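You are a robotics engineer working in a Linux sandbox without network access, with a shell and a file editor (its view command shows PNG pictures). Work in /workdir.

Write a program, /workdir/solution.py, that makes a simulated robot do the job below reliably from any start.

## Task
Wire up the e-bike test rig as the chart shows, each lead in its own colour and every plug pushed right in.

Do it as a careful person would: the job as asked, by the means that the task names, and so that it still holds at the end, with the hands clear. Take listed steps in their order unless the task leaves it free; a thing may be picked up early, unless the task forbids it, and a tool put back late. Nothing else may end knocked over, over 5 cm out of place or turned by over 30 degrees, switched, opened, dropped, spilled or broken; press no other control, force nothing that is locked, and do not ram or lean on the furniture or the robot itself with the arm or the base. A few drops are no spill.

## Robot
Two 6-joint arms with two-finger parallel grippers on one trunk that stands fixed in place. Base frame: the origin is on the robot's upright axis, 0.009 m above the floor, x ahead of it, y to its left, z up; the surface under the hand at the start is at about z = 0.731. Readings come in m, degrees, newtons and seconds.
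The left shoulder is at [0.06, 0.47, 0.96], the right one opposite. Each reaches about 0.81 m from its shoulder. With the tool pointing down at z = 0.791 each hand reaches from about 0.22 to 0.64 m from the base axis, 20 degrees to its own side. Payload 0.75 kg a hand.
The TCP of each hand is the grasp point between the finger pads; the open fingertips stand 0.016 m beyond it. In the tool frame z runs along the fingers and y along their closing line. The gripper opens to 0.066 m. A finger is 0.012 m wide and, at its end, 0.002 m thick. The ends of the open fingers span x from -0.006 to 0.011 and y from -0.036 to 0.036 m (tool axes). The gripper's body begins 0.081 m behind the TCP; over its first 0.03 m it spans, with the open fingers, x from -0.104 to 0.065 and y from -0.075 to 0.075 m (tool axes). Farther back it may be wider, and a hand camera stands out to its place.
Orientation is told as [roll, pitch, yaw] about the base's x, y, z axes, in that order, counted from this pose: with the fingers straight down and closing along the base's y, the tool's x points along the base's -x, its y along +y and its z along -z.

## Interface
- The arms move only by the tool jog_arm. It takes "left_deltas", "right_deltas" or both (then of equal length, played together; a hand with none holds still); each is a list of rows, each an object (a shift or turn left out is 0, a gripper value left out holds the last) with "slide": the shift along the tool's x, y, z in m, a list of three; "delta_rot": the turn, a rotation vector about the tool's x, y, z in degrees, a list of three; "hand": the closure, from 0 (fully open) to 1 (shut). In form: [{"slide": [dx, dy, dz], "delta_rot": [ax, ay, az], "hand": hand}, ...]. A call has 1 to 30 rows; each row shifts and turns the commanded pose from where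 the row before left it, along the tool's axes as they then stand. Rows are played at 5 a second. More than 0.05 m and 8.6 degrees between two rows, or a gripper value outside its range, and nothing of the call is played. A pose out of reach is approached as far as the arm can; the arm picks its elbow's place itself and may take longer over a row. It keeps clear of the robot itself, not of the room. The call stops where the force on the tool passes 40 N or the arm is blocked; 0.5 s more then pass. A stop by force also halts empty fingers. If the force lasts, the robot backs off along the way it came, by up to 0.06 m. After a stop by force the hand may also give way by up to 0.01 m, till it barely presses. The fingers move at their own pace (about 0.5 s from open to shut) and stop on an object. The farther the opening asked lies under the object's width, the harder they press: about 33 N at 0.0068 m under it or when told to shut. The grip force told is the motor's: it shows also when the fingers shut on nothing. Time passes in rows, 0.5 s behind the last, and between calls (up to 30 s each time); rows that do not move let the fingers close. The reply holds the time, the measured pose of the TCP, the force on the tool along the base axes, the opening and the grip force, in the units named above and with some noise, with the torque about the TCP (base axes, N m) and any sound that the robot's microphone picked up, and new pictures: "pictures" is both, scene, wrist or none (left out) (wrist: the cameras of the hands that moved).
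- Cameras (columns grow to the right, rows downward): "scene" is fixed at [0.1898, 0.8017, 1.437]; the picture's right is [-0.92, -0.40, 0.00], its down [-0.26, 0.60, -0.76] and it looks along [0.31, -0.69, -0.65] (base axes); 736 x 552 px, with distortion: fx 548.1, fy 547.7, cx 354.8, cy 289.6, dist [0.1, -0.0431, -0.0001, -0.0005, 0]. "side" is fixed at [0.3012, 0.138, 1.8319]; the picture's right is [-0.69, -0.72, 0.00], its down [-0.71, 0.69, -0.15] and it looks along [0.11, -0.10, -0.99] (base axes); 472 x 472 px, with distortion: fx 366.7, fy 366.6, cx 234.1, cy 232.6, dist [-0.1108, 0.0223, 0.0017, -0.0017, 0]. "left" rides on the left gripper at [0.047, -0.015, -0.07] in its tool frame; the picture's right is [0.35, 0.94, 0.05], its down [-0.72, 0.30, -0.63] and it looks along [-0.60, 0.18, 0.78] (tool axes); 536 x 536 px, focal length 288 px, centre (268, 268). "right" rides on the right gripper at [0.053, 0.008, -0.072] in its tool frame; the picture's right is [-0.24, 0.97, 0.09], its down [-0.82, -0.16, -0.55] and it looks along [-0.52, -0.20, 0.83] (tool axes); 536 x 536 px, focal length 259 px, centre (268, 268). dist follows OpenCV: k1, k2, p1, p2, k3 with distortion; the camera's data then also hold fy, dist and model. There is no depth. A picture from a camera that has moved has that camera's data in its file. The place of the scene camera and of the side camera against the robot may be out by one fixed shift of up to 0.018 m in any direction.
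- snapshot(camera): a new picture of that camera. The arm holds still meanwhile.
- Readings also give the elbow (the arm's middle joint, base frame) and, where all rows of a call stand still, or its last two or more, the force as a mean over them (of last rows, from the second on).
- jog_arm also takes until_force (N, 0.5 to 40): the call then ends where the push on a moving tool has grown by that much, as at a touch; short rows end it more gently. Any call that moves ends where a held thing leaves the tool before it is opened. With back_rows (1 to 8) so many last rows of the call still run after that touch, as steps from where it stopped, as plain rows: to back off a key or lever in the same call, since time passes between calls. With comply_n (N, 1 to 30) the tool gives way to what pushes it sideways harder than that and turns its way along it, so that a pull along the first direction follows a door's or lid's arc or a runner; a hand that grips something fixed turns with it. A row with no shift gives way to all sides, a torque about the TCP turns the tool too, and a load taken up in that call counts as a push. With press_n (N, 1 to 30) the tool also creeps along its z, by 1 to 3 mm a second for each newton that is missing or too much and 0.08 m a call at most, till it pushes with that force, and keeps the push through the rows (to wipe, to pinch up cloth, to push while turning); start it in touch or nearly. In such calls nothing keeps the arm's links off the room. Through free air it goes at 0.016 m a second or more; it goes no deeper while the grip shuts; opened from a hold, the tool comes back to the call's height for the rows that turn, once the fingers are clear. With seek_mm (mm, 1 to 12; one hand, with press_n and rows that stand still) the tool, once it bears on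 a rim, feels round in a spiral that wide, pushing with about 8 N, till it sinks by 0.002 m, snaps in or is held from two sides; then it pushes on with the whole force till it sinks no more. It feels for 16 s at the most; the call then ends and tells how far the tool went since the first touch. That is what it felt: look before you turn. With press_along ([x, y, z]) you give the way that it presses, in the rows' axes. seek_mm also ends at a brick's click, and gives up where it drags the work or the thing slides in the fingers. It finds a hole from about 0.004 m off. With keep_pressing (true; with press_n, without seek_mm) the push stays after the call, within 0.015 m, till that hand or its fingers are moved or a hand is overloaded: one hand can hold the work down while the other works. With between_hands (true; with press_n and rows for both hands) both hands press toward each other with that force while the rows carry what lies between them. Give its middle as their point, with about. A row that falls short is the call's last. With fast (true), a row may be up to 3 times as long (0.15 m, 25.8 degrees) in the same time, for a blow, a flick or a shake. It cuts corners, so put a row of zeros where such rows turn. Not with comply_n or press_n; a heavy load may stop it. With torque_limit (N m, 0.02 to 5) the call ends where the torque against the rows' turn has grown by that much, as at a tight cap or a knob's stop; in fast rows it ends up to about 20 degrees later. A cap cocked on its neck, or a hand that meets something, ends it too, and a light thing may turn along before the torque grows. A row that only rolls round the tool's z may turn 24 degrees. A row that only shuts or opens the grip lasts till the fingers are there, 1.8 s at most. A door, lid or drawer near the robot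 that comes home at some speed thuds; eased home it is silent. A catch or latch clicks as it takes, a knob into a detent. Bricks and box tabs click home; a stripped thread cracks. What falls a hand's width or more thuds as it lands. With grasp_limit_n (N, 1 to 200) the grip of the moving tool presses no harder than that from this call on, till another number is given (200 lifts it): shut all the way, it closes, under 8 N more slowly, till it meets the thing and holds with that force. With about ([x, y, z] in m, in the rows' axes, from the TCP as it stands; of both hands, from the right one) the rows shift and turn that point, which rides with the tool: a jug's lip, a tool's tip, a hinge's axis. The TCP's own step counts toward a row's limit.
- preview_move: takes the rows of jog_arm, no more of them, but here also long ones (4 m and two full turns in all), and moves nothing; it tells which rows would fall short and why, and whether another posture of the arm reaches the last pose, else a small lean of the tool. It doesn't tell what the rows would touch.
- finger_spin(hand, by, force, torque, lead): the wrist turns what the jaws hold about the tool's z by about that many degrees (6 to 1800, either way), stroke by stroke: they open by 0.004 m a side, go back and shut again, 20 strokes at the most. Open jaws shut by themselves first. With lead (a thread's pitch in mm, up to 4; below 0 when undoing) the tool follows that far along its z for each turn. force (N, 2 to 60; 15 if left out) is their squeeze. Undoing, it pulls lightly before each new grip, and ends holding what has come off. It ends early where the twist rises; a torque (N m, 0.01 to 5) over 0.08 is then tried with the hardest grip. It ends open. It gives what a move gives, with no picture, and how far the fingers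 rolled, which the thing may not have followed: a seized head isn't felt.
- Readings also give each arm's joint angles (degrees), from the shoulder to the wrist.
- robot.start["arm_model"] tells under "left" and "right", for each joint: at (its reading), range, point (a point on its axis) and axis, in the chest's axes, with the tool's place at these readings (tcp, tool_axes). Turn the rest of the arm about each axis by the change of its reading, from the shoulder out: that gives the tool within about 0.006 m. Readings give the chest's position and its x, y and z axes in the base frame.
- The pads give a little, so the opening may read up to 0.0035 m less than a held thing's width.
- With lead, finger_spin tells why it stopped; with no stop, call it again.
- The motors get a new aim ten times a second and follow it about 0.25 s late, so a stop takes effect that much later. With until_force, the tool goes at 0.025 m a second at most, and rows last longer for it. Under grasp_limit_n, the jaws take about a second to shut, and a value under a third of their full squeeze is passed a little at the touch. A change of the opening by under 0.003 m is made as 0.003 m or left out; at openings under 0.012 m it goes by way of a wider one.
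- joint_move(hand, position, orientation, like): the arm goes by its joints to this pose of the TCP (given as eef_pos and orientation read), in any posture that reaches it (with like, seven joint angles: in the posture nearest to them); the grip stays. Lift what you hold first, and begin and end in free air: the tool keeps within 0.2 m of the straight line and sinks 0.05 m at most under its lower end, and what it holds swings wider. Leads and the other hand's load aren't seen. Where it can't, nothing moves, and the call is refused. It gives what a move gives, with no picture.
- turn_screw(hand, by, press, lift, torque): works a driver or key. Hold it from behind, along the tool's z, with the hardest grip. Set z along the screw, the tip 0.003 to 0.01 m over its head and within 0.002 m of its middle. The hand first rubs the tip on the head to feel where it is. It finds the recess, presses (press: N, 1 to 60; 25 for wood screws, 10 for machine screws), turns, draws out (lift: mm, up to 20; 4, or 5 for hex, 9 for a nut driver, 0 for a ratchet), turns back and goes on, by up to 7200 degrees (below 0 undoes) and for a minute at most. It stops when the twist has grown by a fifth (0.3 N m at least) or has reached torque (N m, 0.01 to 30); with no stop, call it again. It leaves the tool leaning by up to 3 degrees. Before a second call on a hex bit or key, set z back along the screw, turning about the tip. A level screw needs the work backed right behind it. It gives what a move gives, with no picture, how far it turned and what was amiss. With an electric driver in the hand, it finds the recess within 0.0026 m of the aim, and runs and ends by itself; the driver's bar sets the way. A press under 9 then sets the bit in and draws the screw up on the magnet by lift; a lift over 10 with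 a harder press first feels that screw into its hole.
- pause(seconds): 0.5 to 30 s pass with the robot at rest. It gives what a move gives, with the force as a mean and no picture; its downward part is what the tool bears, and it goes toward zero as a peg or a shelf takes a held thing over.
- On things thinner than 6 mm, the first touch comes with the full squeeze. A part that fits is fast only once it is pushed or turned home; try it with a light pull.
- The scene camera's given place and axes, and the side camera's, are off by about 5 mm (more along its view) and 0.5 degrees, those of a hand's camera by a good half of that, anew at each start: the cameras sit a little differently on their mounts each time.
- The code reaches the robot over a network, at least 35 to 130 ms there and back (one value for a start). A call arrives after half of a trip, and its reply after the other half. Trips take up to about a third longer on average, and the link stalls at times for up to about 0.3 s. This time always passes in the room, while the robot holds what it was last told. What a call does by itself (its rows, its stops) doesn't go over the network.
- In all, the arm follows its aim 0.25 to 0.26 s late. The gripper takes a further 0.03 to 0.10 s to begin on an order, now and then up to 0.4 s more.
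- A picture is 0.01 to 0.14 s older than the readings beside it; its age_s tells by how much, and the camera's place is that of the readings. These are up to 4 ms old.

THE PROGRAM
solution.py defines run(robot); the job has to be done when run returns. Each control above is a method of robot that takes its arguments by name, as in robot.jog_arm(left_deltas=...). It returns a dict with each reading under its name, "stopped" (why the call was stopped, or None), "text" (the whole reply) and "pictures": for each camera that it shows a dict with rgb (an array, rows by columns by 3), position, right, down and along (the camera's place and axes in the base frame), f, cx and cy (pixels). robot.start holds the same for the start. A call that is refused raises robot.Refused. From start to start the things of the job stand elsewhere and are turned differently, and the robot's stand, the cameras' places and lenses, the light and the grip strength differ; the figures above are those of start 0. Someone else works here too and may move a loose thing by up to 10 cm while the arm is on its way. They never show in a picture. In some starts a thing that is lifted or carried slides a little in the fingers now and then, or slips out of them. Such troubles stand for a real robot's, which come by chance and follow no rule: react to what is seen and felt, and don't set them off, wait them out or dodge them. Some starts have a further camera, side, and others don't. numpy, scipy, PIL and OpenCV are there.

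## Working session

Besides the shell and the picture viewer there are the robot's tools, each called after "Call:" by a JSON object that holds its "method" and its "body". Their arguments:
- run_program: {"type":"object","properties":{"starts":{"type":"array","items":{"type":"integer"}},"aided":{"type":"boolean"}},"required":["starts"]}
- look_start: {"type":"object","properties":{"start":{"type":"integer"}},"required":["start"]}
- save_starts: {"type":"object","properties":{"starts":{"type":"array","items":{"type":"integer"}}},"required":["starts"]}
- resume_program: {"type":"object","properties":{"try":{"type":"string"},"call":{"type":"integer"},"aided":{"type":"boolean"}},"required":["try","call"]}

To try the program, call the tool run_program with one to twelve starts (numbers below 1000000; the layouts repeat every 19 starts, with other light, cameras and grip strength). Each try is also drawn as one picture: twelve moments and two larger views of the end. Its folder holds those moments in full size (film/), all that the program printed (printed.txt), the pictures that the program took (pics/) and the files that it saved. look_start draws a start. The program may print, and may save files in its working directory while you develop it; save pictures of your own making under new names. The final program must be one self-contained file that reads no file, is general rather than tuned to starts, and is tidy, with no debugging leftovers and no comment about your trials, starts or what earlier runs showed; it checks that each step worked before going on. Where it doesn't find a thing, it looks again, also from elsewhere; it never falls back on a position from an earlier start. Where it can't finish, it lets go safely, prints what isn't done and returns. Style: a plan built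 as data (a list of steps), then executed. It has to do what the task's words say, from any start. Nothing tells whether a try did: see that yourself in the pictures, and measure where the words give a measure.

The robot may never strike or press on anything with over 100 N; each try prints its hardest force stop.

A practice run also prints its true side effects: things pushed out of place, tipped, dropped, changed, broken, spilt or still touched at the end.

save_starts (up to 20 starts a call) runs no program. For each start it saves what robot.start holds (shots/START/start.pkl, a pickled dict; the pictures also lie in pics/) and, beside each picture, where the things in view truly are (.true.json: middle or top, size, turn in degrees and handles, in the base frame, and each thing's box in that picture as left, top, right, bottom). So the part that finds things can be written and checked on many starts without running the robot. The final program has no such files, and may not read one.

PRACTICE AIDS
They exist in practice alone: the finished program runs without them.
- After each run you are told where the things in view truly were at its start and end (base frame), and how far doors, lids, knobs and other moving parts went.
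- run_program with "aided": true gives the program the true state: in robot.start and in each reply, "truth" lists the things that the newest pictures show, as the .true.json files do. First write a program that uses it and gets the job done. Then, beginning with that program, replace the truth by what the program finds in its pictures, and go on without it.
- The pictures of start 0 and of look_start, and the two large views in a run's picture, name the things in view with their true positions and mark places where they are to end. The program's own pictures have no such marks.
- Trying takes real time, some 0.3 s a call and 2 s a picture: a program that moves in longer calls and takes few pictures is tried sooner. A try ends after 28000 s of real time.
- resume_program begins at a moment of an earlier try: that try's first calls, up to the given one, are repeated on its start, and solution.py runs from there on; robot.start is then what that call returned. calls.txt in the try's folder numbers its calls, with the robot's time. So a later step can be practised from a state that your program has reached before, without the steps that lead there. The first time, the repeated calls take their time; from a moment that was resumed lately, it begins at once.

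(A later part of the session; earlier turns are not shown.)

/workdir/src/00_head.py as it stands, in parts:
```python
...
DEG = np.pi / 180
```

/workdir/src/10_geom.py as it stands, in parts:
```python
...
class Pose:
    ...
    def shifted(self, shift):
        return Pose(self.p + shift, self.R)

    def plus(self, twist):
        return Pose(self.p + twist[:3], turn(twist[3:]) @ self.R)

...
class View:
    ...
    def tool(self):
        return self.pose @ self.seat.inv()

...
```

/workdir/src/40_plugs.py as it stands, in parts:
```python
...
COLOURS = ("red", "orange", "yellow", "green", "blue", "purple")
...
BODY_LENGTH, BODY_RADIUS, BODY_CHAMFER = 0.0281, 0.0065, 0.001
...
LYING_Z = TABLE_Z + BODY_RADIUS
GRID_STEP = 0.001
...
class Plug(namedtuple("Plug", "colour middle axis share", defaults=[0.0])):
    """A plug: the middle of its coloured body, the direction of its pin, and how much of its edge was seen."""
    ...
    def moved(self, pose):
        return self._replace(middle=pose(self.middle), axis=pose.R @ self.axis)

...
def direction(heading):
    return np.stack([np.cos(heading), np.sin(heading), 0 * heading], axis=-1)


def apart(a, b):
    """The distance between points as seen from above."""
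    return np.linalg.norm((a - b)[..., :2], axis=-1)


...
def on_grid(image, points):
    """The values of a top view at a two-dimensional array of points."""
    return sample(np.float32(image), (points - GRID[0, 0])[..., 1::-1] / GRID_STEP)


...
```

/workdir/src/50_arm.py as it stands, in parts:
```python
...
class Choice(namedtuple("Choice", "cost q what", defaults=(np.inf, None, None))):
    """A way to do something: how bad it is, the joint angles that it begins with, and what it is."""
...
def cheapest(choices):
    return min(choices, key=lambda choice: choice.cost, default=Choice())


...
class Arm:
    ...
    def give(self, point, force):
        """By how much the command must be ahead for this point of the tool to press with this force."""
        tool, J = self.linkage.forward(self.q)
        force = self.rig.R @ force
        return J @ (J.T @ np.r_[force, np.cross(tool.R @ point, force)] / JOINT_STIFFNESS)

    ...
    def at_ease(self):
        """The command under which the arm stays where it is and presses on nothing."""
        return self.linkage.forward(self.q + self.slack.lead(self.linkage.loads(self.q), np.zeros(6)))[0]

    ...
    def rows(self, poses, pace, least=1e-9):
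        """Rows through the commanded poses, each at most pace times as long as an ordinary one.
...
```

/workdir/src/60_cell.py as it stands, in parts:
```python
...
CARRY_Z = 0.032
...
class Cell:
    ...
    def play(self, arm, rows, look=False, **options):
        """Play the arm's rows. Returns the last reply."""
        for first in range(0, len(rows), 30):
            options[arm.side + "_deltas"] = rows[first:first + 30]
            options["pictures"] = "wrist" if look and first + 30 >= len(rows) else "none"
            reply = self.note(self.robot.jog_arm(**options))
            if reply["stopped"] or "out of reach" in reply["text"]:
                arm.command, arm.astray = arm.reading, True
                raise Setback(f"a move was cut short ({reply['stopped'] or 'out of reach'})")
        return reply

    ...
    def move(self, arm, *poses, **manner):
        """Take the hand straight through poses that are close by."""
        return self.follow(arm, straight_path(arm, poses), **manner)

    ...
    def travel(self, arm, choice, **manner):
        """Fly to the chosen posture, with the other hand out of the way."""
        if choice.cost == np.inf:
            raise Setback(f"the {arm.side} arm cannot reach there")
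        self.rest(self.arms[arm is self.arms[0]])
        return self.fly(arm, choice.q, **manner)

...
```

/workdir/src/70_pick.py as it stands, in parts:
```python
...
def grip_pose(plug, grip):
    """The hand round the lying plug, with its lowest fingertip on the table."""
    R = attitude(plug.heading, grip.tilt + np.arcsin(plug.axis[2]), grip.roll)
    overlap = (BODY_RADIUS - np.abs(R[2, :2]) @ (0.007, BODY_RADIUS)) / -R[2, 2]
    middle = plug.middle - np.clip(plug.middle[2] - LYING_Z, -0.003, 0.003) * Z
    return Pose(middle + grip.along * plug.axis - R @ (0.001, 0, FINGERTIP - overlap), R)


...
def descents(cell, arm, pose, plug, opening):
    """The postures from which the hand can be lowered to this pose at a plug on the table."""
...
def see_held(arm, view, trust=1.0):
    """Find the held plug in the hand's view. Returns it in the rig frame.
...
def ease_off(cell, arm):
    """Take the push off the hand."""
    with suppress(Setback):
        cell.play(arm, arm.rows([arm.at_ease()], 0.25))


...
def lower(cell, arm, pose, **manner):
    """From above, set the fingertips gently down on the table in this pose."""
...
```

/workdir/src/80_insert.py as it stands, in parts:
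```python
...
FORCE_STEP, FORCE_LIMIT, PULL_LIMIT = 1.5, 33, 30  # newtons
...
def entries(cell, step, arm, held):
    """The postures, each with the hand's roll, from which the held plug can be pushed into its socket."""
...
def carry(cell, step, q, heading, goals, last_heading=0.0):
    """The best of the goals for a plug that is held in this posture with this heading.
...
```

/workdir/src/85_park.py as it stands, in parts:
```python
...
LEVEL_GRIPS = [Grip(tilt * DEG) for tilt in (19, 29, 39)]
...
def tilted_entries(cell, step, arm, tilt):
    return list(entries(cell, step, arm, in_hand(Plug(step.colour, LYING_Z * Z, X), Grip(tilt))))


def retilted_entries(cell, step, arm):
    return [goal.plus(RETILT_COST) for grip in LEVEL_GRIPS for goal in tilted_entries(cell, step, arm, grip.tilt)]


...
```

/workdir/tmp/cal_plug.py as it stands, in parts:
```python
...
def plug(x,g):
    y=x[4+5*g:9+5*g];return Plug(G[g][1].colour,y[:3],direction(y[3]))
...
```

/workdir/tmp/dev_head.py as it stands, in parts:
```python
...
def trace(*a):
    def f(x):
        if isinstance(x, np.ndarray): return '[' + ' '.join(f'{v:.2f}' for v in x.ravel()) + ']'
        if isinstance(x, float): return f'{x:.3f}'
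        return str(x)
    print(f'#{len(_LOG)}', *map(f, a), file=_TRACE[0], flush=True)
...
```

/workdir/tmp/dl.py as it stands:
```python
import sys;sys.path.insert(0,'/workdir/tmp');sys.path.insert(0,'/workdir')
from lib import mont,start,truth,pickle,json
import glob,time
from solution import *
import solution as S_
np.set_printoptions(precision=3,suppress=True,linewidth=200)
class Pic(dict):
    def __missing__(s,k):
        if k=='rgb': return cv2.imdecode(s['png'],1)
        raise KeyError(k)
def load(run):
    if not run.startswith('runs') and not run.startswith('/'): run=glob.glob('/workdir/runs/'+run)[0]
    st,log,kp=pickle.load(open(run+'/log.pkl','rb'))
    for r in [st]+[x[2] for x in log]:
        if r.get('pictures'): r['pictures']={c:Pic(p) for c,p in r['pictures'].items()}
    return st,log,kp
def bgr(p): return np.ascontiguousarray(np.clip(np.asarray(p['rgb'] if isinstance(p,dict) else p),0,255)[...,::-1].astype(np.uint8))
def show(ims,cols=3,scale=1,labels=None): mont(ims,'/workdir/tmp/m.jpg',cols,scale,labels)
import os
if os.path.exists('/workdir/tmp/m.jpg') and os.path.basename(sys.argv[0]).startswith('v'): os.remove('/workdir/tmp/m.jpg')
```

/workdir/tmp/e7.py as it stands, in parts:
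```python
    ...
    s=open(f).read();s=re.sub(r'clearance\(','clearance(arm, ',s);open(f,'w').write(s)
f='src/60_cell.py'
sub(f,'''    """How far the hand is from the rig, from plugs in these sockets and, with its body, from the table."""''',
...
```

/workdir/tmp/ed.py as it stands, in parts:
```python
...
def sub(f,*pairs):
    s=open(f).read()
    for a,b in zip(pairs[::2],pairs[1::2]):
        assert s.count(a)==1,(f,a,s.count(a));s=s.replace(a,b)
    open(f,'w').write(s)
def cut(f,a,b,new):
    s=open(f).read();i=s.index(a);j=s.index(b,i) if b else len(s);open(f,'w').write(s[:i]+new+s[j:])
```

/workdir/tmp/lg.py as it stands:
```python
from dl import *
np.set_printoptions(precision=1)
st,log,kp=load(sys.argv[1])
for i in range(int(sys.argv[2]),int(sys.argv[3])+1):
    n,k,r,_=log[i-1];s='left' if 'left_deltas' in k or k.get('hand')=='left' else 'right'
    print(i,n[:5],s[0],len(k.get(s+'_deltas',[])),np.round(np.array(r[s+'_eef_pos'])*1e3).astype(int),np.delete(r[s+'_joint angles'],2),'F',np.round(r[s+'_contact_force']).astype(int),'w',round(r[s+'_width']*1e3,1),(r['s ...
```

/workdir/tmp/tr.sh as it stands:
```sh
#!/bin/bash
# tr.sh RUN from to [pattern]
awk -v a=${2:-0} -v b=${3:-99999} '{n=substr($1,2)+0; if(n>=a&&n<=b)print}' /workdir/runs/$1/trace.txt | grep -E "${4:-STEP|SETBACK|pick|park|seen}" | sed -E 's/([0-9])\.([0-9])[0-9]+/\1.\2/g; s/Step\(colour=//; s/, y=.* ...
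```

```bash
cd /workdir && cat src/70_pick.py src/80_insert.py
```

```text
# ------------------------------------------------------------------ picking up

# How to take a lying plug: the hand's lean, the fingers' place along the body and their opening.
Grip = namedtuple("Grip", "tilt roll along opening", defaults=(25 * DEG, 0, -0.003, 0.024))
HOVER_OPENING = 0.036
LEG = 0.19  # a lead is a springy U; this is the length of each of its two fairly stiff legs
CORD_ALONG = -0.02  # a grip farther back than this takes the plug by its cord


def grip_pose(plug, grip):
    """The hand round the lying plug, with its lowest fingertip on the table."""
    R = attitude(plug.heading, grip.tilt + np.arcsin(plug.axis[2]), grip.roll)
    overlap = (BODY_RADIUS - np.abs(R[2, :2]) @ (0.007, BODY_RADIUS)) / -R[2, 2]
    middle = plug.middle - np.clip(plug.middle[2] - LYING_Z, -0.003, 0.003) * Z
    return Pose(middle + grip.along * plug.axis - R @ (0.001, 0, FINGERTIP - overlap), R)


def in_hand(plug, grip):
    return plug.moved(grip_pose(plug, grip).inv())


def tightness(room):
    return (max(0.008 - room, 0) / 0.003) ** 2


def descents(cell, arm, pose, plug, opening):
    """The postures from which the hand can be lowered to this pose at a plug on the table."""
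    hover = pose.shifted(0.07 * Z - 0.03 * direction(plug.heading))
    for strain, q, _ in arm.postures(pose, hover):
        room = min(clearance(arm, pose, opening, cell.filled), clearance(arm, hover, HOVER_OPENING, cell.filled))
        if room > 0:
            yield Choice(strain + tightness(room), q)


def straightened(cell, plug, grip):
    """The plug as it would lie if its cord ran straight to it from where this grip takes hold."""
    if grip.along > CORD_ALONG:
        return plug
    cord = cv2.GaussianBlur(0.7 * (cell.leads == COLOURS.index(plug.colour)) + 0.3 * (cell.leads >= 0), (0, 0), 1.5)
    point, heading = plug.middle + CORD_ALONG * plug.axis, plug.heading
    point[2], bends = LYING_Z, np.linspace(-0.7, 0.7, 21)
    for _ in range(round((CORD_ALONG - grip.along) / 0.01)):
        probes = point - direction(heading + bends)[:, None] * np.linspace(0.005, 0.025, 9)[:, None]
        heading += bends[np.argmax(on_grid(cord, probes).mean(axis=1) - 0.1 * bends ** 2)]
        point = point - 0.01 * direction(heading)
    return Plug(plug.colour, point - grip.along * direction(heading), direction(heading))


def crowding(cell, plug, grip):
    """The cost of the leads that lie where the fingers come down for this grip."""
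    offsets = GRID[cell.leads >= 0] - plug.middle
    ahead, aside = offsets @ direction(plug.heading), np.abs(offsets @ direction(plug.heading + np.pi / 2))
    own = (cell.leads[cell.leads >= 0] == COLOURS.index(plug.colour)) & (aside < BODY_RADIUS + 0.0025)
    under = (np.abs(ahead - grip.along - 0.002) < 0.009) & (aside < grip.opening / 2 + 0.004)
    return 6 * np.sum(under & ~own) * (GRID_STEP / 0.01) ** 2


def free_grip(cell, arm, plug, grip):
    """The grip with the fingers placed where the leads are least in their way."""
    def cost(other):
        room = clearance(arm, grip_pose(plug, other), other.opening, cell.filled)
        return (crowding(cell, plug, other) + tightness(room)
                + ((other.along - grip.along) / 0.005) ** 2 + (grip.opening - other.opening) / 0.01)

    return min((grip._replace(along=grip.along + shift, opening=min(grip.opening, opening))
                for shift, opening in product((-0.005, -0.0025, 0, 0.0025, 0.005), (1, 0.02))), key=cost)


def grips_plug(arm):
    return 0.009 < arm.width < 0.0145


def see_held(arm, view, trust=1.0):
    """Find the held plug in the hand's view. Returns it in the rig frame.

    One view tells its distance and pitch only roughly; a small change of these is trusted by this much.
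    """
    def edges(_, plug):
        points, normals = upper_edges(view, plug)
        camera_side = view.tool.R[:, 1] * np.sign(arm.seat.p[1])
        shown = ((points - plug.middle) @ camera_side < 0.0045) | past_fingers(view, points)
        return points[shown], normals[shown]

    if not grips_plug(arm):
        raise Setback("the fingers hold no plug")
    known = arm.held._replace(axis=unit(arm.held.axis * (1, 0, 1)))
    seen = clearest(fit_plug(view, known.shifted(slip * known.axis).moved(view.tool),
                             (0.004, 0.002, 0.003, 0.006, 0.2), 0.003, edges)
                    for slip in (0, -0.004, 0.004, -0.008, 0.008)).moved(view.tool.inv())
    trace("held", seen.share, seen.middle * 1e3, seen.axis / DEG, "tip", seen.moved(view.tool).tip * 1e3, seen.moved(view.tool).axis[1:] / DEG, "w", arm.width * 1e3)
    keep("plug", tuple(seen.moved(view.tool)))
    if seen.share < 0.52:
        raise Setback("the plug does not lie right in the fingers")
    if seen.axis @ known.axis > np.cos(12 * DEG) and np.linalg.norm(seen.middle - known.middle) < 0.006:
        ray = unit(seen.middle - arm.seat.p)
        seen = Plug(seen.colour, seen.middle + (1 - trust) * ray * ((known.middle - seen.middle) @ ray),
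                    unit(seen.axis + (1 - trust) * (known.axis - seen.axis)))
    arm.held = seen
    return seen.moved(view.tool)


def ease_off(cell, arm):
    """Take the push off the hand."""
    with suppress(Setback):
        cell.play(arm, arm.rows([arm.at_ease()], 0.25))


def let_go(cell, arm):
    ease_off(cell, arm)
    arm.held = None
    cell.play(arm, [{"hand": closure(Grip().opening)}])


def lower(cell, arm, pose, **manner):
    """From above, set the fingertips gently down on the table in this pose."""
    cell.move(arm, pose.shifted(0.05 * Z), pose.shifted(0.018 * Z), pace=0.4, **manner)
    free = arm.force[2]
    for rise in (0.004, 0, -0.003, -0.006, -0.009, -0.012):
        path = straight_path(arm, [pose.shifted(rise * Z)])
        cell.play(arm, arm.rows(arm.commands(path), 0.15) + [STILL])
        trace("lower", arm.tool.minus(pose) * MMDEG, arm.force)
        if arm.force[2] > free + 7 or rise < 0 and arm.tool.p[2] < pose.p[2] + 0.0005:
            break
    if arm.force[2] > free + 12:
        ease_off(cell, arm)


def pick_up(cell, arm, plug, grip):
    """Close the fingers on the plug or its cord, and lift it."""
    plug = straightened(cell, plug, grip)
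    grip = free_grip(cell, arm, plug, grip)
    pose = grip_pose(plug, grip)
    lower(cell, arm, pose, opening=grip.opening)
    arm.held, arm.taken = in_hand(plug, grip), plug
    cell.play(arm, [{"hand": 1}, STILL])
    trace("grasp", grip.along * 1e3, grip.opening * 1e3, arm.width * 1e3)
    by_cord = grip.along < CORD_ALONG
    if not (by_cord or grips_plug(arm)):
        raise Setback("the fingers did not get the plug")
    back = -direction(plug.heading)
    drawn = pose.shifted(0.008 * Z + 0.025 * back)
    buried = not by_cord and crowding(cell, plug, Grip(along=BODY_LENGTH / 2, opening=0)) > 1.5
    way = [drawn] if buried and clearance(arm, drawn, arm.width, cell.filled) > 0.003 else []
    return cell.move(arm, *way, pose.shifted((CARRY_Z - plug.middle[2]) * Z + 0.02 * back), pace=0.3, look=True)


def laying_pose(held, spot, roll=0.0):
    """The hand's pose that puts the held plug where the spot plug is."""
    R = attitude(0, np.arctan2(held.axis[2], held.axis[0]))
    R = about(Z, spot.heading) @ about(X, roll) @ turn(np.cross(R @ held.axis, X)) @ R
    return Pose(spot.middle - R @ held.middle, R)


# ----------------------------------------------------------------- plugging in

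MOUTH_DEPTH = 0.0008  # from here on the socket holds the pin's tip from the sides
TAPER_DEPTH = 0.0017  # a pin that stops short of this has missed the socket
STAYING_DEPTH = 0.005  # from here on a plug stays in the socket by itself
HOME_DEPTH = PIN_LENGTH - 0.0007
PUSH_STEP = 0.0012
FORCE_STEP, FORCE_LIMIT, PULL_LIMIT = 1.5, 33, 30  # newtons


def socket_pose(held, y, depth, roll, rise=0.0):
    """The hand's pose that puts the held plug's pin this deep into the socket at y."""
    return laying_pose(held, plugged(held.colour, y, depth), roll).shifted(rise * Z)


def entries(cell, step, arm, held):
    """The postures, each with the hand's roll, from which the held plug can be pushed into its socket."""
    for roll in np.arange(-49, 50, 7) * DEG:
        home = socket_pose(held, step.y, PIN_LENGTH, roll)
        for strain, q, _ in arm.postures(home, socket_pose(held, step.y, -0.04, roll, CARRY_Z)):
            if clearance(arm, home, Grip().opening, cell.filled.keys() - {step.y}) > 0.001:
                yield Choice(strain + (roll / (12 * DEG)) ** 2, q, roll)


def carry(cell, step, q, heading, goals, last_heading=0.0):
    """The best of the goals for a plug that is held in this posture with this heading.

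    Turned the wrong way round, it would put a loop into its lead. Once the lead's other end is in,
    the plug must not swing past the side that faces that socket.
    """
    free_side = np.sign(step.y - step.other_y) * 110 * DEG if step.other_y in cell.filled else heading
    wanted = wrap(last_heading - free_side) - wrap(heading - free_side)

    def cost(goal):
        turned = winding(q, goal.q)
        return 25 * (abs(turned - wanted) > np.pi) + (turned / (130 * DEG)) ** 2 + 0.5 * (q[4] * goal.q[4] < 0)

    return cheapest(goal.plus(cost(goal)) for goal in goals)


def draped(view, plug):
    """Whether a cord hangs over the held plug's pin."""
    pin = view.colours(plug.shoulder + np.outer(np.linspace(0.2, 0.8, 12) * PIN_LENGTH, plug.axis))
    return np.mean(np.isfinite(hues_of(pin, 0.65))) > 0.15


def push(cell, arm, plug, y, roll, rise=0.0):
    """Push the held plug, last seen as given, straight on into the socket. Returns whether it snapped.

    The arm is soft and the plug pivots easily in the fingers. So the hand goes in short steps, is
    steered back onto the socket's axis after each, and pushes harder only while the plug sticks.
    """
    held = plug.moved(arm.tool.inv())
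    lead, force, aim = arm.command.minus(arm.reading), 0.0, plug.tip[0]
    deepest, idle, since_snap = aim, 0, 0
    for _ in range(60):
        plug = held.moved(arm.tool)
        depth = plug.tip[0]
        deepest, idle = (depth, 0) if depth > deepest + 0.0005 else (deepest, idle + 1)
        missed = depth < TAPER_DEPTH and (force > 5 or idle > 9)
        trace("push", force, plug.tip * 1e3 - y * 1e3 * Y, arm.rig.R.T @ arm.force, lead[:3] * 1e3)
        if missed or depth > PIN_LENGTH + 0.001 or since_snap > 2 or -arm.force @ arm.rig.R[:, 0] > FORCE_LIMIT:
            break
        height = rise * np.interp(depth, (0.003, 0.006), (1, 0.4))
        off_axis, stride = (plug.middle - (0, y, height)) * (0, 1, 1), PUSH_STEP
        if depth < MOUTH_DEPTH:
            lead[:3] += 0.5 * arm.rig.R @ (max(aim - depth, 0) * X - off_axis)
            stride *= 0.4 if np.linalg.norm(off_axis) > 0.0008 - 0.2 * depth else 1
        else:
            lead[:3] -= 0.5 * arm.rig.R @ (off_axis - off_axis.clip(-0.0005, 0.0005))
            force += FORCE_STEP * (aim - depth > 0.0005)
        aim = min(aim + 0.0005, depth) + stride
        target = arm.linkage.forward(arm.joints_for(socket_pose(held, y, aim, roll, height), arm.q))[0]
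        reply = cell.play(arm, arm.rows([target.plus(lead + arm.give(held.tip, force * X))], 0.15))
        since_snap += since_snap > 0 or "snap" in str(reply.get("heard"))
    return since_snap > 0


def depth_held(cell, arm):
    """Look how deep the held plug's pin is in its socket."""
    return see_held(arm, cell.view(arm, cell.play(arm, [STILL], look=True), learn=False), trust=0.4).tip[0]


def try_push(cell, arm, *aim):
    """Push the held plug and tell how deep its pin then is."""
    with suppress(Setback):
        if push(cell, arm, *aim):
            return PIN_LENGTH
    return depth_held(cell, arm)


def depth_seen(view, step):
    """How deep a plug of the step's colour is in its socket; zero if the view shows none there."""
    plug = clearest(fit_plug(view, plugged(step.colour, step.y, depth), (0.004, 0.001, 0.0007, 0.03, 0.02), 0.003)
                    for depth in (PIN_LENGTH, STAYING_DEPTH))
    trace("seen", step.colour, step.y, plug.share, plug.tip * 1e3 - step.y * 1e3 * Y, plug.axis[1:] / DEG)
    keep("plug", tuple(plug))
    return max(plug.tip[0], 0) if plug.share > 0.5 and abs(plug.tip[1] - step.y) < 0.003 else 0


def leave(cell, step, arm):
    """Leave the held plug in the socket, draw the hand back and see that the plug is right in."""
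    cell.filled[step.y] = step.colour
    let_go(cell, arm)
    view = cell.move(arm, arm.tool.shifted(0.045 * Z - 0.025 * X), pace=0.3, look=True)
    if depth_seen(view, step) < HOME_DEPTH:
        raise Setback("the plug is not right in")


def plug_in(cell, step, arm):
    """Take the held plug to its socket, push it in and leave it there. After a miss, aim higher or lower."""
    choice = carry(cell, step, arm.q, arm.held.moved(arm.tool).heading, entries(cell, step, arm, arm.held))
    see_held(arm, cell.travel(arm, choice, pace=0.7, look=True), trust=0.6)
    y, roll = step.y, choice.what
    trace("entry", choice.cost, roll / DEG, choice.q / DEG)
    for rise in (0.0003, 0.0025, -0.002, 0.0045):
        cell.move(arm, socket_pose(arm.held, y, -0.026, roll, rise + 0.006),
                  socket_pose(arm.held, y, -0.014, roll, rise + 0.003), pace=0.25)
        view = cell.move(arm, socket_pose(arm.held, y, -0.007, roll, rise + 0.001), pace=0.08, look=True)
        plug = see_held(arm, view, trust=0.3)
        if draped(view, plug):
            raise Setback("a cord hangs over the plug's pin")
        if try_push(cell, arm, plug, y, roll, rise) > STAYING_DEPTH:
            return leave(cell, step, arm)
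        ease_off(cell, arm)
        cell.move(arm, arm.tool.shifted(-0.02 * X), pace=0.15)
        if arm.astray:
            cell.resync(arm)
    raise Setback("the plug did not go into the socket")


def pull_out(cell, step, arm):
    """Draw the held plug back out of the step's socket."""
    for force in np.arange(4, PULL_LIMIT, FORCE_STEP):
        if arm.tool(arm.held.tip)[0] > -0.002:
            cell.play(arm, arm.rows([arm.at_ease().plus(arm.give(arm.held.tip, -force * X))], 0.15))
    ease_off(cell, arm)
    if depth_held(cell, arm) > 0:
        raise Setback("the plug sticks half way in")
    del cell.filled[step.y]


def press_home(cell, step, afresh):
    """Look closely at a plug that was left in its socket; if need be, take hold of it and push it home.

    With afresh, one that stands well out is drawn out and put in anew.
    """
    holds = [in_hand(plugged(step.colour, step.y), Grip(tilt * DEG, along=-0.006)) for tilt in (25, 35, 15)]
    choice = cheapest(Choice(cost + k, q, (arm, held, roll)) for arm, (k, held) in product(cell.arms, enumerate(holds))
                      for cost, q, roll in entries(cell, step, arm, held))
    if choice.cost == np.inf:
        raise Setback("no hand reaches the socket")
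    y, (arm, held, roll) = step.y, choice.what
    depth = depth_seen(cell.travel(arm, choice, opening=Grip().opening, look=True), step)
    if not depth:
        del cell.filled[y]
        cell.hints[step.colour] = y
        raise Setback("the plug has come out of the socket")
    if depth < HOME_DEPTH:
        cell.move(arm, socket_pose(held, y, depth - 0.012, roll, 0.012), pace=0.25)
        cell.move(arm, socket_pose(held, y, depth, roll), pace=0.08)
        arm.held, arm.taken = held, plugged(step.colour, y)
        with suppress(Setback):
            view = cell.view(arm, cell.play(arm, [{"hand": 1}, STILL], look=True), learn=False)
            depth = try_push(cell, arm, plugged(step.colour, y, see_held(arm, view).tip[0]), y, roll)
            if afresh and depth < HOME_DEPTH - 0.001:
                pull_out(cell, step, arm)
        (leave if y in cell.filled else plug_in)(cell, step, arm)
```

```bash
cd /workdir && cat src/85_park.py src/90_plan.py; cd tmp; python3 lg.py 023_start20 74 88 | cut -c1-260 | head -40
```

```text
# ------------------------------------------------- laying a plug down on its way

RETILT_COST = 6
RELAY_COST = 45  # of a spot from which a plug would have to be moved once more


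def lean(grip):
    return ((grip.tilt - Grip().tilt) / (12 * DEG)) ** 2 + (grip.roll / (10 * DEG)) ** 2


# The grips that are good enough to push a plug in with, and their costs.
FIRM_GRIPS = {grip: lean(grip) + (grip.roll / (14 * DEG)) ** 4
              for grip in (Grip(tilt * DEG, roll * DEG, Grip().along if tilt > 15 else 0.002)
                           for roll, tilt in product((0, -9, 9, -18, 18, -26, 26), (25, 19, 31, 12, 37, 0)))}
LEVEL_GRIPS = [Grip(tilt * DEG) for tilt in (19, 29, 39)]


@lru_cache(None)
def tilted_entries(cell, step, arm, tilt):
    return list(entries(cell, step, arm, in_hand(Plug(step.colour, LYING_Z * Z, X), Grip(tilt))))


def retilted_entries(cell, step, arm):
    return [goal.plus(RETILT_COST) for grip in LEVEL_GRIPS for goal in tilted_entries(cell, step, arm, grip.tilt)]


def usual_entries(cell, step, arm, tilt):
    return tilted_entries(cell, step, arm, tilt) + retilted_entries(cell, step, arm)


def retilt(cell, step, arm):
    """If the socket calls for another tilt, make the held plug pivot in the fingers by setting it on the table."""
    def best(goals, last_heading=0.0):
        return carry(cell, step, arm.q, arm.held.moved(arm.tool).heading, goals, last_heading)

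    def settings():
        for x, aside, heading in product((-0.08, -0.11, -0.14, -0.18), (-0.05, -0.025, 0, 0.025, 0.05), (-0.5, 0, 0.5)):
            spot = Plug(step.colour, np.array([x, step.y + aside, LYING_Z]), direction(heading))
            cost = crowding(cell, spot, Grip(along=-0.008)) + 15 * apart(spot.middle, step.other_y * Y) - 10 * x
            for grip in LEVEL_GRIPS:
                pose = grip_pose(spot, grip)
                way = best(descents(cell, arm, pose, spot, 2 * BODY_RADIUS), heading)
                if way.cost < np.inf:
                    onward = carry(cell, step, way.q, heading, tilted_entries(cell, step, arm, grip.tilt))
                    yield Choice(cost + way.cost + onward.cost, way.q, (pose, spot))

    if best(retilted_entries(cell, step, arm)).cost < best(entries(cell, step, arm, arm.held)).cost:
        choice = cheapest(settings())
        cell.travel(arm, choice, pace=0.7)
        pose, spot = choice.what
        trace("retilt", choice.cost, pose.p * 1e3, spot.heading / DEG, np.arccos(-pose.R[2, 2]) / DEG)
        lower(cell, arm, pose)
        arm.held = arm.held._replace(axis=spot.axis @ pose.R)
        see_held(arm, cell.move(arm, pose.shifted((CARRY_Z - LYING_Z) * Z), pace=0.3, look=True))


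@lru_cache(None)
def prospect(cell, step, x, y, heading):
    """How much worse than at best a plug that lies there can be taken to the step's socket."""
    spot = Plug(step.colour, np.array([x, y, LYING_Z]), direction(heading))
    ways = [(FIRM_GRIPS[grip], arm, grip, usual_entries(cell, step, arm, grip.tilt))
            for grip, arm in product(FIRM_GRIPS, cell.arms)]
    least = min(cost + cheapest(goals).cost for cost, _, _, goals in ways)
    if least == np.inf:
        raise Setback("no hand reaches the socket")
    best = least + RELAY_COST + 60 * apart(spot.middle, (-0.12, step.y, 0))
    for cost, arm, grip, goals in ways:
        if cost + cheapest(goals).cost < best:
            for strain, q, _ in descents(cell, arm, grip_pose(spot, grip), spot, grip.opening):
                best = min(best, cost + strain + carry(cell, step, q, heading, goals).cost)
    return best - least


def resting_spots(cell, plug):
    """Ways for this plug to lie elsewhere, each pointing as its lead would hold it there, and their costs."""
    middles = GRID[110:291:15, 110:891:15].reshape(-1, 3)
    bends = plug.middle - LEG * plug.axis - np.outer(0.3 * apart(middles, plug.middle), X)
    bends[:, 2] = LYING_Z
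    costs = 4 * apart(middles, plug.middle) + ((middles[:, 0] + 0.13) / 0.06) ** 2
    for anchor in cell.anchors(plug.colour):
        costs += np.interp(apart(middles, anchor), np.array([1.5, 1.85, 1.86]) * LEG, (0, 8, np.inf))
        for _ in range(20):
            bends = anchor + 0.85 * LEG * unit(middles + LEG * unit(bends - middles) - anchor)
    axes = unit(middles - bends)
    others = (cell.leads >= 0) & (cell.leads != COLOURS.index(plug.colour))
    room = on_grid(cv2.distanceTransform(np.uint8(~others), cv2.DIST_L2, 3) * GRID_STEP,
                   middles[:, None] + np.array([[-0.03], [-0.008], [0.008], [0.02]]) * axes[:, None])
    costs += 2 * np.maximum(1 - room / (0.01, 0.025, 0.025, 0.012), 0).sum(axis=1) + 0.3 * np.arccos(axes[:, 0]) ** 2
    return [Choice(costs[k], what=Plug(plug.colour, middles[k], axes[k])) for k in np.argsort(costs)]


def parking(cell, step, arm, held, q, start, limit=np.inf):
    """The best pose, if its cost is under the limit, in which to lay down a plug that was taken up at start."""
    best, heading = Choice(), held.moved(arm.tool_at(q)).heading
    for cost, _, spot in resting_spots(cell, start):
        for roll in np.array([0, -12, 12, -24, 24]) * DEG:
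            rolled = cost + (roll / (10 * DEG)) ** 2
            if rolled >= limit:
                break
            pose = laying_pose(held, spot, roll)
            laying = carry(cell, step, q, heading, descents(cell, arm, pose, spot, Grip().opening), spot.heading)
            if rolled + laying.cost < limit:
                onward = prospect(cell, step, *spot.middle[:2], round(spot.heading / 0.15) * 0.15)
                if rolled + laying.cost + onward < limit:
                    limit = rolled + laying.cost + onward
                    best = Choice(limit, laying.q, pose)
    return best


def put_down(cell, step, arm):
    """Lay the held plug on a free spot, from which it can be taken to the step's socket."""
    choice = parking(cell, step, arm, arm.held, arm.q, arm.taken)
    cell.travel(arm, choice, pace=0.7)
    pose = choice.what
    trace("park", choice.cost, arm.held.moved(pose).middle * 1e3, arm.held.moved(pose).heading / DEG, choice.q / DEG)
    lower(cell, arm, pose.shifted(0.002 * Z))
    cell.hints[arm.held.colour] = pose.p[1]
    let_go(cell, arm)
    cell.move(arm, pose.shifted(0.06 * Z), pace=0.3)


# -------------------------------------------------------------------- the plan

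Step = namedtuple("Step", "colour socket y other_y")  # one plug to put in; its lead's other end goes to other_y
Pick = namedtuple("Pick", "arm grip direct")  # if not direct, the plug is first laid down elsewhere
DETOUR_COST = 5
LEANS = [(tilt * DEG, roll * DEG) for tilt, roll in product((25, 12, 0, 35), (0, -10, 10, -20, 20, -28, 28))]
BODY_HOLDS = ((-0.003, 0.024), (-0.003, 0.02))
CORD_HOLDS = ((-0.04, 0.018), (-0.06, 0.02), (-0.09, 0.022), (-0.12, 0.022))


def lead_heading(plugs):
    return np.angle(sum(np.exp(1j * plug.heading) for plug in plugs))


def end_for(step, plugs):
    """The lead's left-hand plug goes to the left one of its sockets, so that the lead does not kink."""
    left = direction(lead_heading(plugs) + np.pi / 2)
    return max(plugs, key=lambda plug: plug.middle @ left * (step.y - step.other_y))


def choose_pick(cell, step, plug, by_cord):
    """With which hand and how to take the plug for this step. What has been tried before counts as worse."""
    def picks(arm, grips, direct):
        first = next(iter(grips))
        target = straightened(cell, plug, first)
        hold = crowding(cell, target, first) * (0.5 if target is plug else 1.5) + 3 * (target is not plug)
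        for grip, cost in grips.items():
            for strain, q, _ in descents(cell, arm, grip_pose(target, grip), target, grip.opening):
                repeats = sum(tried == step and np.abs(q - before).max() < 9 * DEG for tried, before in cell.picks)
                yield Choice(cost + hold - 60 * grip.along + strain + 2 * repeats ** 2, q, Pick(arm, grip, direct))

    def onward(choice, limit):
        arm, grip, direct = choice.what
        if direct:
            return carry(cell, step, choice.q, plug.heading, usual_entries(cell, step, arm, grip.tilt))
        target = straightened(cell, plug, grip)
        return parking(cell, step, arm, in_hand(target, grip), choice.q, target, limit)

    choices, best = [], Choice()
    for arm in cell.arms:
        choices += [] if by_cord else picks(arm, FIRM_GRIPS, True)
        for hold in CORD_HOLDS + (() if by_cord else BODY_HOLDS):
            grips = [Grip(*leaning, *hold) for leaning in LEANS]
            choices.append(cheapest(picks(arm, {grip: DETOUR_COST + lean(grip) for grip in grips}, False)))
    for choice in sorted(choices, key=lambda choice: choice.cost):
        if choice.cost < best.cost:
            best = cheapest([best, choice.plus(onward(choice, best.cost - choice.cost).cost)])
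    if best.cost == np.inf:
        raise Setback("no hand can take the plug where it lies")
    trace("pick", best.cost, best.what.arm.side, plug.middle * 1e3, plug.heading / DEG, np.array(best.what.grip[:3]) / (DEG, DEG, 1e-3), best.what.direct, best.q / DEG)
    return best


def fetch(cell, step, by_cord):
    """Pick up the plug for this step, after a close look at it. Returns how it was taken."""
    plugs = []
    for _ in range(3):
        plugs = plugs or find_plugs(cell, step.colour)
        expected = end_for(step, plugs)
        cell.hints[step.colour] = expected.middle[1]
        choice = choose_pick(cell, step, expected, by_cord)
        arm, grip, direct = choice.what
        view = cell.travel(arm, choice, opening=HOVER_OPENING, look=True)
        plugs = [plug for plug in loose_plugs(cell, view)
                 if plug.colour == step.colour and apart(plug.middle, expected.middle) < 0.03]
        plug = min(plugs, key=lambda plug: apart(plug.middle, expected.middle), default=expected)
        if (plugs or by_cord) and apart(plug.middle, expected.middle) < 0.016 and apart(plug.axis, expected.axis) < 0.3:
            cell.picks.append((step, choice.q))
            view = pick_up(cell, arm, plug, grip)
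            if direct:
                see_held(arm, view)
            return choice.what
        plugs = plugs and [plug]
    raise Setback("the plug was not where it had been seen")


def connect(cell, step, afresh):
    """Bring a plug to the step's socket, by way of the table if it lies badly or has to change hands.

    With afresh, it is first drawn into the open by its cord.
    """
    if step.y in cell.filled:
        return press_home(cell, step, afresh)
    for by_cord in (afresh, False, False, False):
        pick = fetch(cell, step, by_cord)
        if pick.direct:
            cell.hints[step.colour] = np.clip(cell.hints[step.colour], step.y - 1.5 * LEG, step.y + 1.5 * LEG)
            retilt(cell, step, pick.arm)
            return plug_in(cell, step, pick.arm)
        put_down(cell, step, pick.arm)
    raise Setback("the plug could not be brought within reach of the socket")


def free_hands(cell, step):
    """After a setback, lay down what a hand still holds: on a free spot or, if it is caught, where it is."""
    for arm in cell.arms:
        aloft = arm.held and step.y not in cell.filled and arm.tool(arm.held.middle)[2] > LYING_Z + 0.015
        if aloft and arm.width > 0.001:
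            caught = arm.astray
            with suppress(Setback):
                ease_off(cell, arm)
                cell.move(arm, arm.tool.shifted(-np.clip(arm.tool.p[0] + 0.09, 0, 0.05) * X), pace=0.2)
                if not caught:
                    put_down(cell, step, arm)
            with suppress(Setback):
                if arm.held:
                    sink = min(clearance(arm, arm.tool, arm.width), arm.tool.p[2] - TABLE_Z - FINGERTIP - 0.005)
                    cell.move(arm, arm.tool.shifted(-sink * Z), pace=0.2)
        if arm.held:
            with suppress(Setback):
                let_go(cell, arm)


def carry_out(cell, step):
    """Try to do one step, a few times over if need be."""
    tilted_entries.cache_clear()
    prospect.cache_clear()
    for afresh in (False, False, True, False, False):
        try:
            trace("STEP", step)
            return connect(cell, step, afresh)
        except Setback as setback:
            trace("SETBACK", setback)
            cell.troubles[step] = setback
            free_hands(cell, step)


def inspect(cell, plan):
    """Look along the sockets. Returns the steps whose plugs are not seen to be right in."""
    done = set()
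    for step in sorted(plan, key=lambda step: step.y):
        if step not in done and step.y in cell.filled:
            with suppress(Setback):
                view = cell.look_at((-0.01, step.y, 0), 0.25 * X - Z, 0.19, (-40, -20, 0, 20, 40, 160, 180, 200))
                done.update(near for near in plan
                            if abs(near.y - step.y) < 0.09 and depth_seen(view, near) >= HOME_DEPTH)
    return [step for step in plan if step not in done]


def make_plan(cell):
    """One step for each plug.

    Leads that lie nearest to the rig go first, so that none gets buried. Of each lead the plug
    on the rig's side goes first, so that the other one trails behind in the open.
    """
    find_rig(cell)
    ports = dict(zip(read_labels(cell), BLOCK_Y))
    for arm in cell.arms:
        tune(cell, arm)
    plugs, leads = [], []
    for y in (-0.29, 0, 0.29):
        with suppress(Setback):
            plugs = distinct(plugs + look_at_table(cell, y))
    for number, colour, port in read_chart(cell):
        ends = [plug for plug in plugs if plug.colour == colour][:2] or find_plugs(cell, colour)
        x, cell.hints[colour], _ = np.mean([plug.middle for plug in ends], axis=0)
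        side = 1 if lead_heading(ends) > 0 else -1
        sockets = [(CONTROLLER_Y[NUMBERS.index(number)], f"controller {number}"), (ports[port], port)]
        (first_y, first), (second_y, second) = sorted(sockets)[::side]
        leads.append((-x, [Step(colour, first, first_y, second_y), Step(colour, second, second_y, first_y)]))
    return [step for _, steps in sorted(leads) for step in steps]


def run(robot):
    cell = Cell(robot)
    try:
        plan = make_plan(cell)
    except Setback as setback:
        print(f"Nothing is wired: {setback}.")
        return
    undone = plan
    for _ in range(3):
        for step in undone:
            carry_out(cell, step)
        undone = inspect(cell, plan)
        if not undone:
            break
    for arm in cell.arms:
        with suppress(Setback):
            cell.rest(arm)
    for step in undone:
        print(f"Not done: {step.colour} lead to {step.socket} ({cell.troubles.get(step, 'not seen right in')}).")
    print(f"{len(plan) - len(undone)} of {len(plan)} plugs are right in.")
74 jog_a r 2 [633 -34 787] [  36.6   66.7   40.5    4.7   30.5 -146.1] F [-25 -11   6] w 11.4 
75 jog_a r 2 [633 -34 787] [  36.5   66.9   40.     5.    31.  -146.3] F [-26 -12   6] w 11.4 
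76 jog_a r 2 [633 -34 787] [  36.5   67.2   39.5    4.9   31.6 -146.2] F [-33 -16   8] w 11.4 
77 jog_a r 1 [633 -34 787] [  36.5   67.2   39.4    4.9   31.7 -146.2] F [-32 -16   8] w 11.4 
78 jog_a r 11 [634 -33 787] [  36.6   67.7   38.3    4.4   32.5 -145.6] F [-6 -7  7] w 11.4 
79 jog_a r 2 [634 -33 787] [  36.7   68.2   37.     3.9   33.8 -144.9] F [-16 -16   8] w 11.4 
80 jog_a r 2 [634 -33 787] [  36.7   68.6   36.     3.7   34.9 -144.7] F [-15 -16   9] w 11.4 
81 jog_a r 2 [634 -33 786] [  36.7   69.6   33.6    3.3   37.1 -144.2] F [ -8 -15   9] w 11.4 
82 jog_a r 2 [634 -33 786] [  36.7   69.7   33.6    3.3   37.1 -144.2] F [ -5 -12   8] w 11.4 
83 jog_a r 2 [634 -33 786] [  36.8   69.7   33.4    2.8   37.3 -143.7] F [ -4 -12   7] w 11.4 
84 jog_a r 2 [634 -33 786] [  36.8   70.    32.6    2.7   38.2 -143.6] F [ -1 -10  -3] w 11.4 
85 jog_a r 1 [630 -26 787] [  37.4   70.    32.5    3.    38.  -144.3] F [ -7 -13   0] w 25.7 
86 jog_a r 8 [593  -7 770] [  40.5   67.6   39.8    2.8   35.9 -143.6] F [-9 -7  1] w 24.6 row 6 (right hand): the force on the toTraceback (most recent call last):
  File "/workdir/tmp/lg.py", line 5, in <module>
    n,k,r,_=log[i-1];s='left' if 'left_deltas' in k or k.get('hand')=='left' else 'right'
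            ~~~^^^^^
IndexError: list index out of range
```

```bash
cd /workdir/tmp; ./tr.sh 023_start20 76 90 . 330 30; cat exp7.py
```

```text
#76 push 9.0 [10.7 0.1 -1.7] [-34.5 -11.5 7.6] [4.8 0.2 16.7]
#77 cal right 27 [0.0 0.3 0.7 0.0 0.0 0.0] 0.0
#77 held 0.8 [5.1 -0.4 14.4] [46.5 -0.0 33.3] tip [10.4 -268.0 -2.3] [0.5 -1.8] w 11.4
#83 !! 494.2 right hand out of reach, approached as far as the arm can: row 2 (row 2: joint 2 at its end (1 is at the shoulder); short by 0.0 m and 0.0 degrees)
#86 !! 497.9 stopped in row 6 (right hand): the force on the tool passed its limit at 40 N (the readings are from after the stop); the commanded pose is now the measured one
#86 SETBACK a move was cut short (stopped in row 6 (right hand): the force on the tool passed its limit at 40 N (the readings are from after the stop); the commanded pose is now the measured one)

def run(robot):
    cell,_=load_state(robot,BLOB)
    step=Step('purple','TAIL LAMP',BLOCK_Y[4],CONTROLLER_Y[2])
    look_at_table(cell,-.15);look_at_table(cell,-.25,.45*X-Z,.25)
    carry_out(cell,step)
    # try the pull-out
    global HOME_DEPTH
    if step.y in cell.filled:
        _l=globals()['leave']
        def l2(*a):
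            global HOME_DEPTH
            HOME_DEPTH=0.0093;return _l(*a)
        globals()['leave']=l2;HOME_DEPTH=0.013
        try: press_home(cell,step,True)
        except Setback as e: trace('SETBACK',e);free_hands(cell,step)
```

```bash
cd /workdir/tmp; cat ed.py; cat > e1.py <<'EOF'
from ed import *
sub('src/60_cell.py','''                arm.command, arm.astray = arm.reading, True
''','''                arm.command, arm.astray = arm.reading if reply["stopped"] else arm.command, True
''')
sub('src/70_pick.py','''        if arm.force[2] > free + 7 or rise < 0 and arm.tool.p[2] < pose.p[2] + 0.0005:''','''        if arm.force[2] > free + 7 or rise < 0 and arm.tool.p[2] < pose.p[2] - rise / 2:''')
sub('src/80_insert.py','''    for force in np.arange(4, PULL_LIMIT, FORCE_STEP):
        if arm.tool(arm.held.tip)[0] > -0.002:
            cell.play(arm, arm.rows([arm.at_ease().plus(arm.give(arm.held.tip, -force * X))], 0.15))
''','''    ease_off(cell, arm)
    eased = arm.command
    for force in np.arange(4, PULL_LIMIT, FORCE_STEP):
        if arm.tool(arm.held.tip)[0] > -0.002:
            cell.play(arm, arm.rows([eased.plus(arm.give(arm.held.tip, -force * X))], 0.15))
''')
cut('src/85_park.py','def retilt(cell','@lru_cache(None)\ndef prospect','''def cramped(cell, colour, middles, axes):
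    """For plugs of this colour that lie with these middles and axes, the cost of other leads close by."""
    others = (cell.leads >= 0) & (cell.leads != COLOURS.index(colour))
    room = on_grid(cv2.distanceTransform(np.uint8(~others), cv2.DIST_L2, 3) * GRID_STEP,
                   middles[:, None] + np.array([[-0.03], [-0.008], [0.008], [0.02]]) * axes[:, None])
    return 2 * np.maximum(1 - room / (0.01, 0.025, 0.025, 0.012), 0).sum(axis=1)


def retilt(cell, step, arm):
    """If the socket calls for another tilt, make the held plug pivot in the fingers by setting it on the table."""
    def best(goals, last_heading=0.0):
        return carry(cell, step, arm.q, arm.held.moved(arm.tool).heading, goals, last_heading)

    def settings():
        for middle, heading, cost in zip(middles, headings, costs):
            spot = Plug(step.colour, middle, direction(heading))
            for grip in LEVEL_GRIPS:
                pose = grip_pose(spot, grip)
                way = best(descents(cell, arm, pose, spot, 2 * BODY_RADIUS), heading)
                if way.cost < np.inf:
                    onward = carry(cell, step, way.q, heading, tilted_entries(cell, step, arm, grip.tilt))
                    yield Choice(cost + way.cost + onward.cost, way.q, (pose, spot))

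    x, aside, headings = np.array(list(product(np.arange(-0.2, -0.07, 0.03), np.linspace(-0.075, 0.075, 7),
                                               (-0.5, 0, 0.5)))).T
    middles = np.c_[x, step.y + aside, np.full(len(x), LYING_Z)]
    costs = 3 * cramped(cell, step.colour, middles, direction(headings)) + 15 * apart(middles, step.other_y * Y) - 10 * x
    for _ in range(2):
        if best(entries(cell, step, arm, arm.held)).cost <= best(retilted_entries(cell, step, arm)).cost:
            return
        choice = cheapest(settings())
        cell.travel(arm, choice, pace=0.7)
        pose, spot = choice.what
        trace("retilt", choice.cost, pose.p * 1e3, spot.heading / DEG, np.arccos(-pose.R[2, 2]) / DEG)
        lower(cell, arm, pose)
        if arm.tool.p[2] < pose.p[2] + 0.005:
            arm.held = arm.held._replace(axis=spot.axis @ pose.R)
        see_held(arm, cell.move(arm, pose.shifted((CARRY_Z - LYING_Z) * Z), pace=0.3, look=True))
        costs += 20 * (apart(middles, spot.middle) < 0.04)


''')
sub('src/85_park.py','''    others = (cell.leads >= 0) & (cell.leads != COLOURS.index(plug.colour))
    room = on_grid(cv2.distanceTransform(np.uint8(~others), cv2.DIST_L2, 3) * GRID_STEP,
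                   middles[:, None] + np.array([[-0.03], [-0.008], [0.008], [0.02]]) * axes[:, None])
    costs += 2 * np.maximum(1 - room / (0.01, 0.025, 0.025, 0.012), 0).sum(axis=1) + 0.3 * np.arccos(axes[:, 0]) ** 2
''','''    costs += cramped(cell, plug.colour, middles, axes) + 0.3 * np.arccos(axes[:, 0]) ** 2
''')
EOF
python3 e1.py; grep -n "def direction" -A4 ../src/*.py; grep -n "def prospect" -B3 ../src/85_park.py; cd ..; ./mk.sh tmp/full.py; ls
```

```text
import os;os.chdir('/workdir')
def sub(f,*pairs):
    s=open(f).read()
    for a,b in zip(pairs[::2],pairs[1::2]):
        assert s.count(a)==1,(f,a,s.count(a));s=s.replace(a,b)
    open(f,'w').write(s)
def cut(f,a,b,new):
    s=open(f).read();i=s.index(a);j=s.index(b,i) if b else len(s);open(f,'w').write(s[:i]+new+s[j:])
../src/40_plugs.py:38:def direction(heading):
../src/40_plugs.py-39-    return np.stack([np.cos(heading), np.sin(heading), 0 * heading], axis=-1)
../src/40_plugs.py-40-
../src/40_plugs.py-41-
../src/40_plugs.py-42-def apart(a, b):
72-
73-
74-@lru_cache(None)
75:def prospect(cell, step, x, y, heading):
mk.sh
pics
runs
shots
solution.py
src
start0
tmp
```

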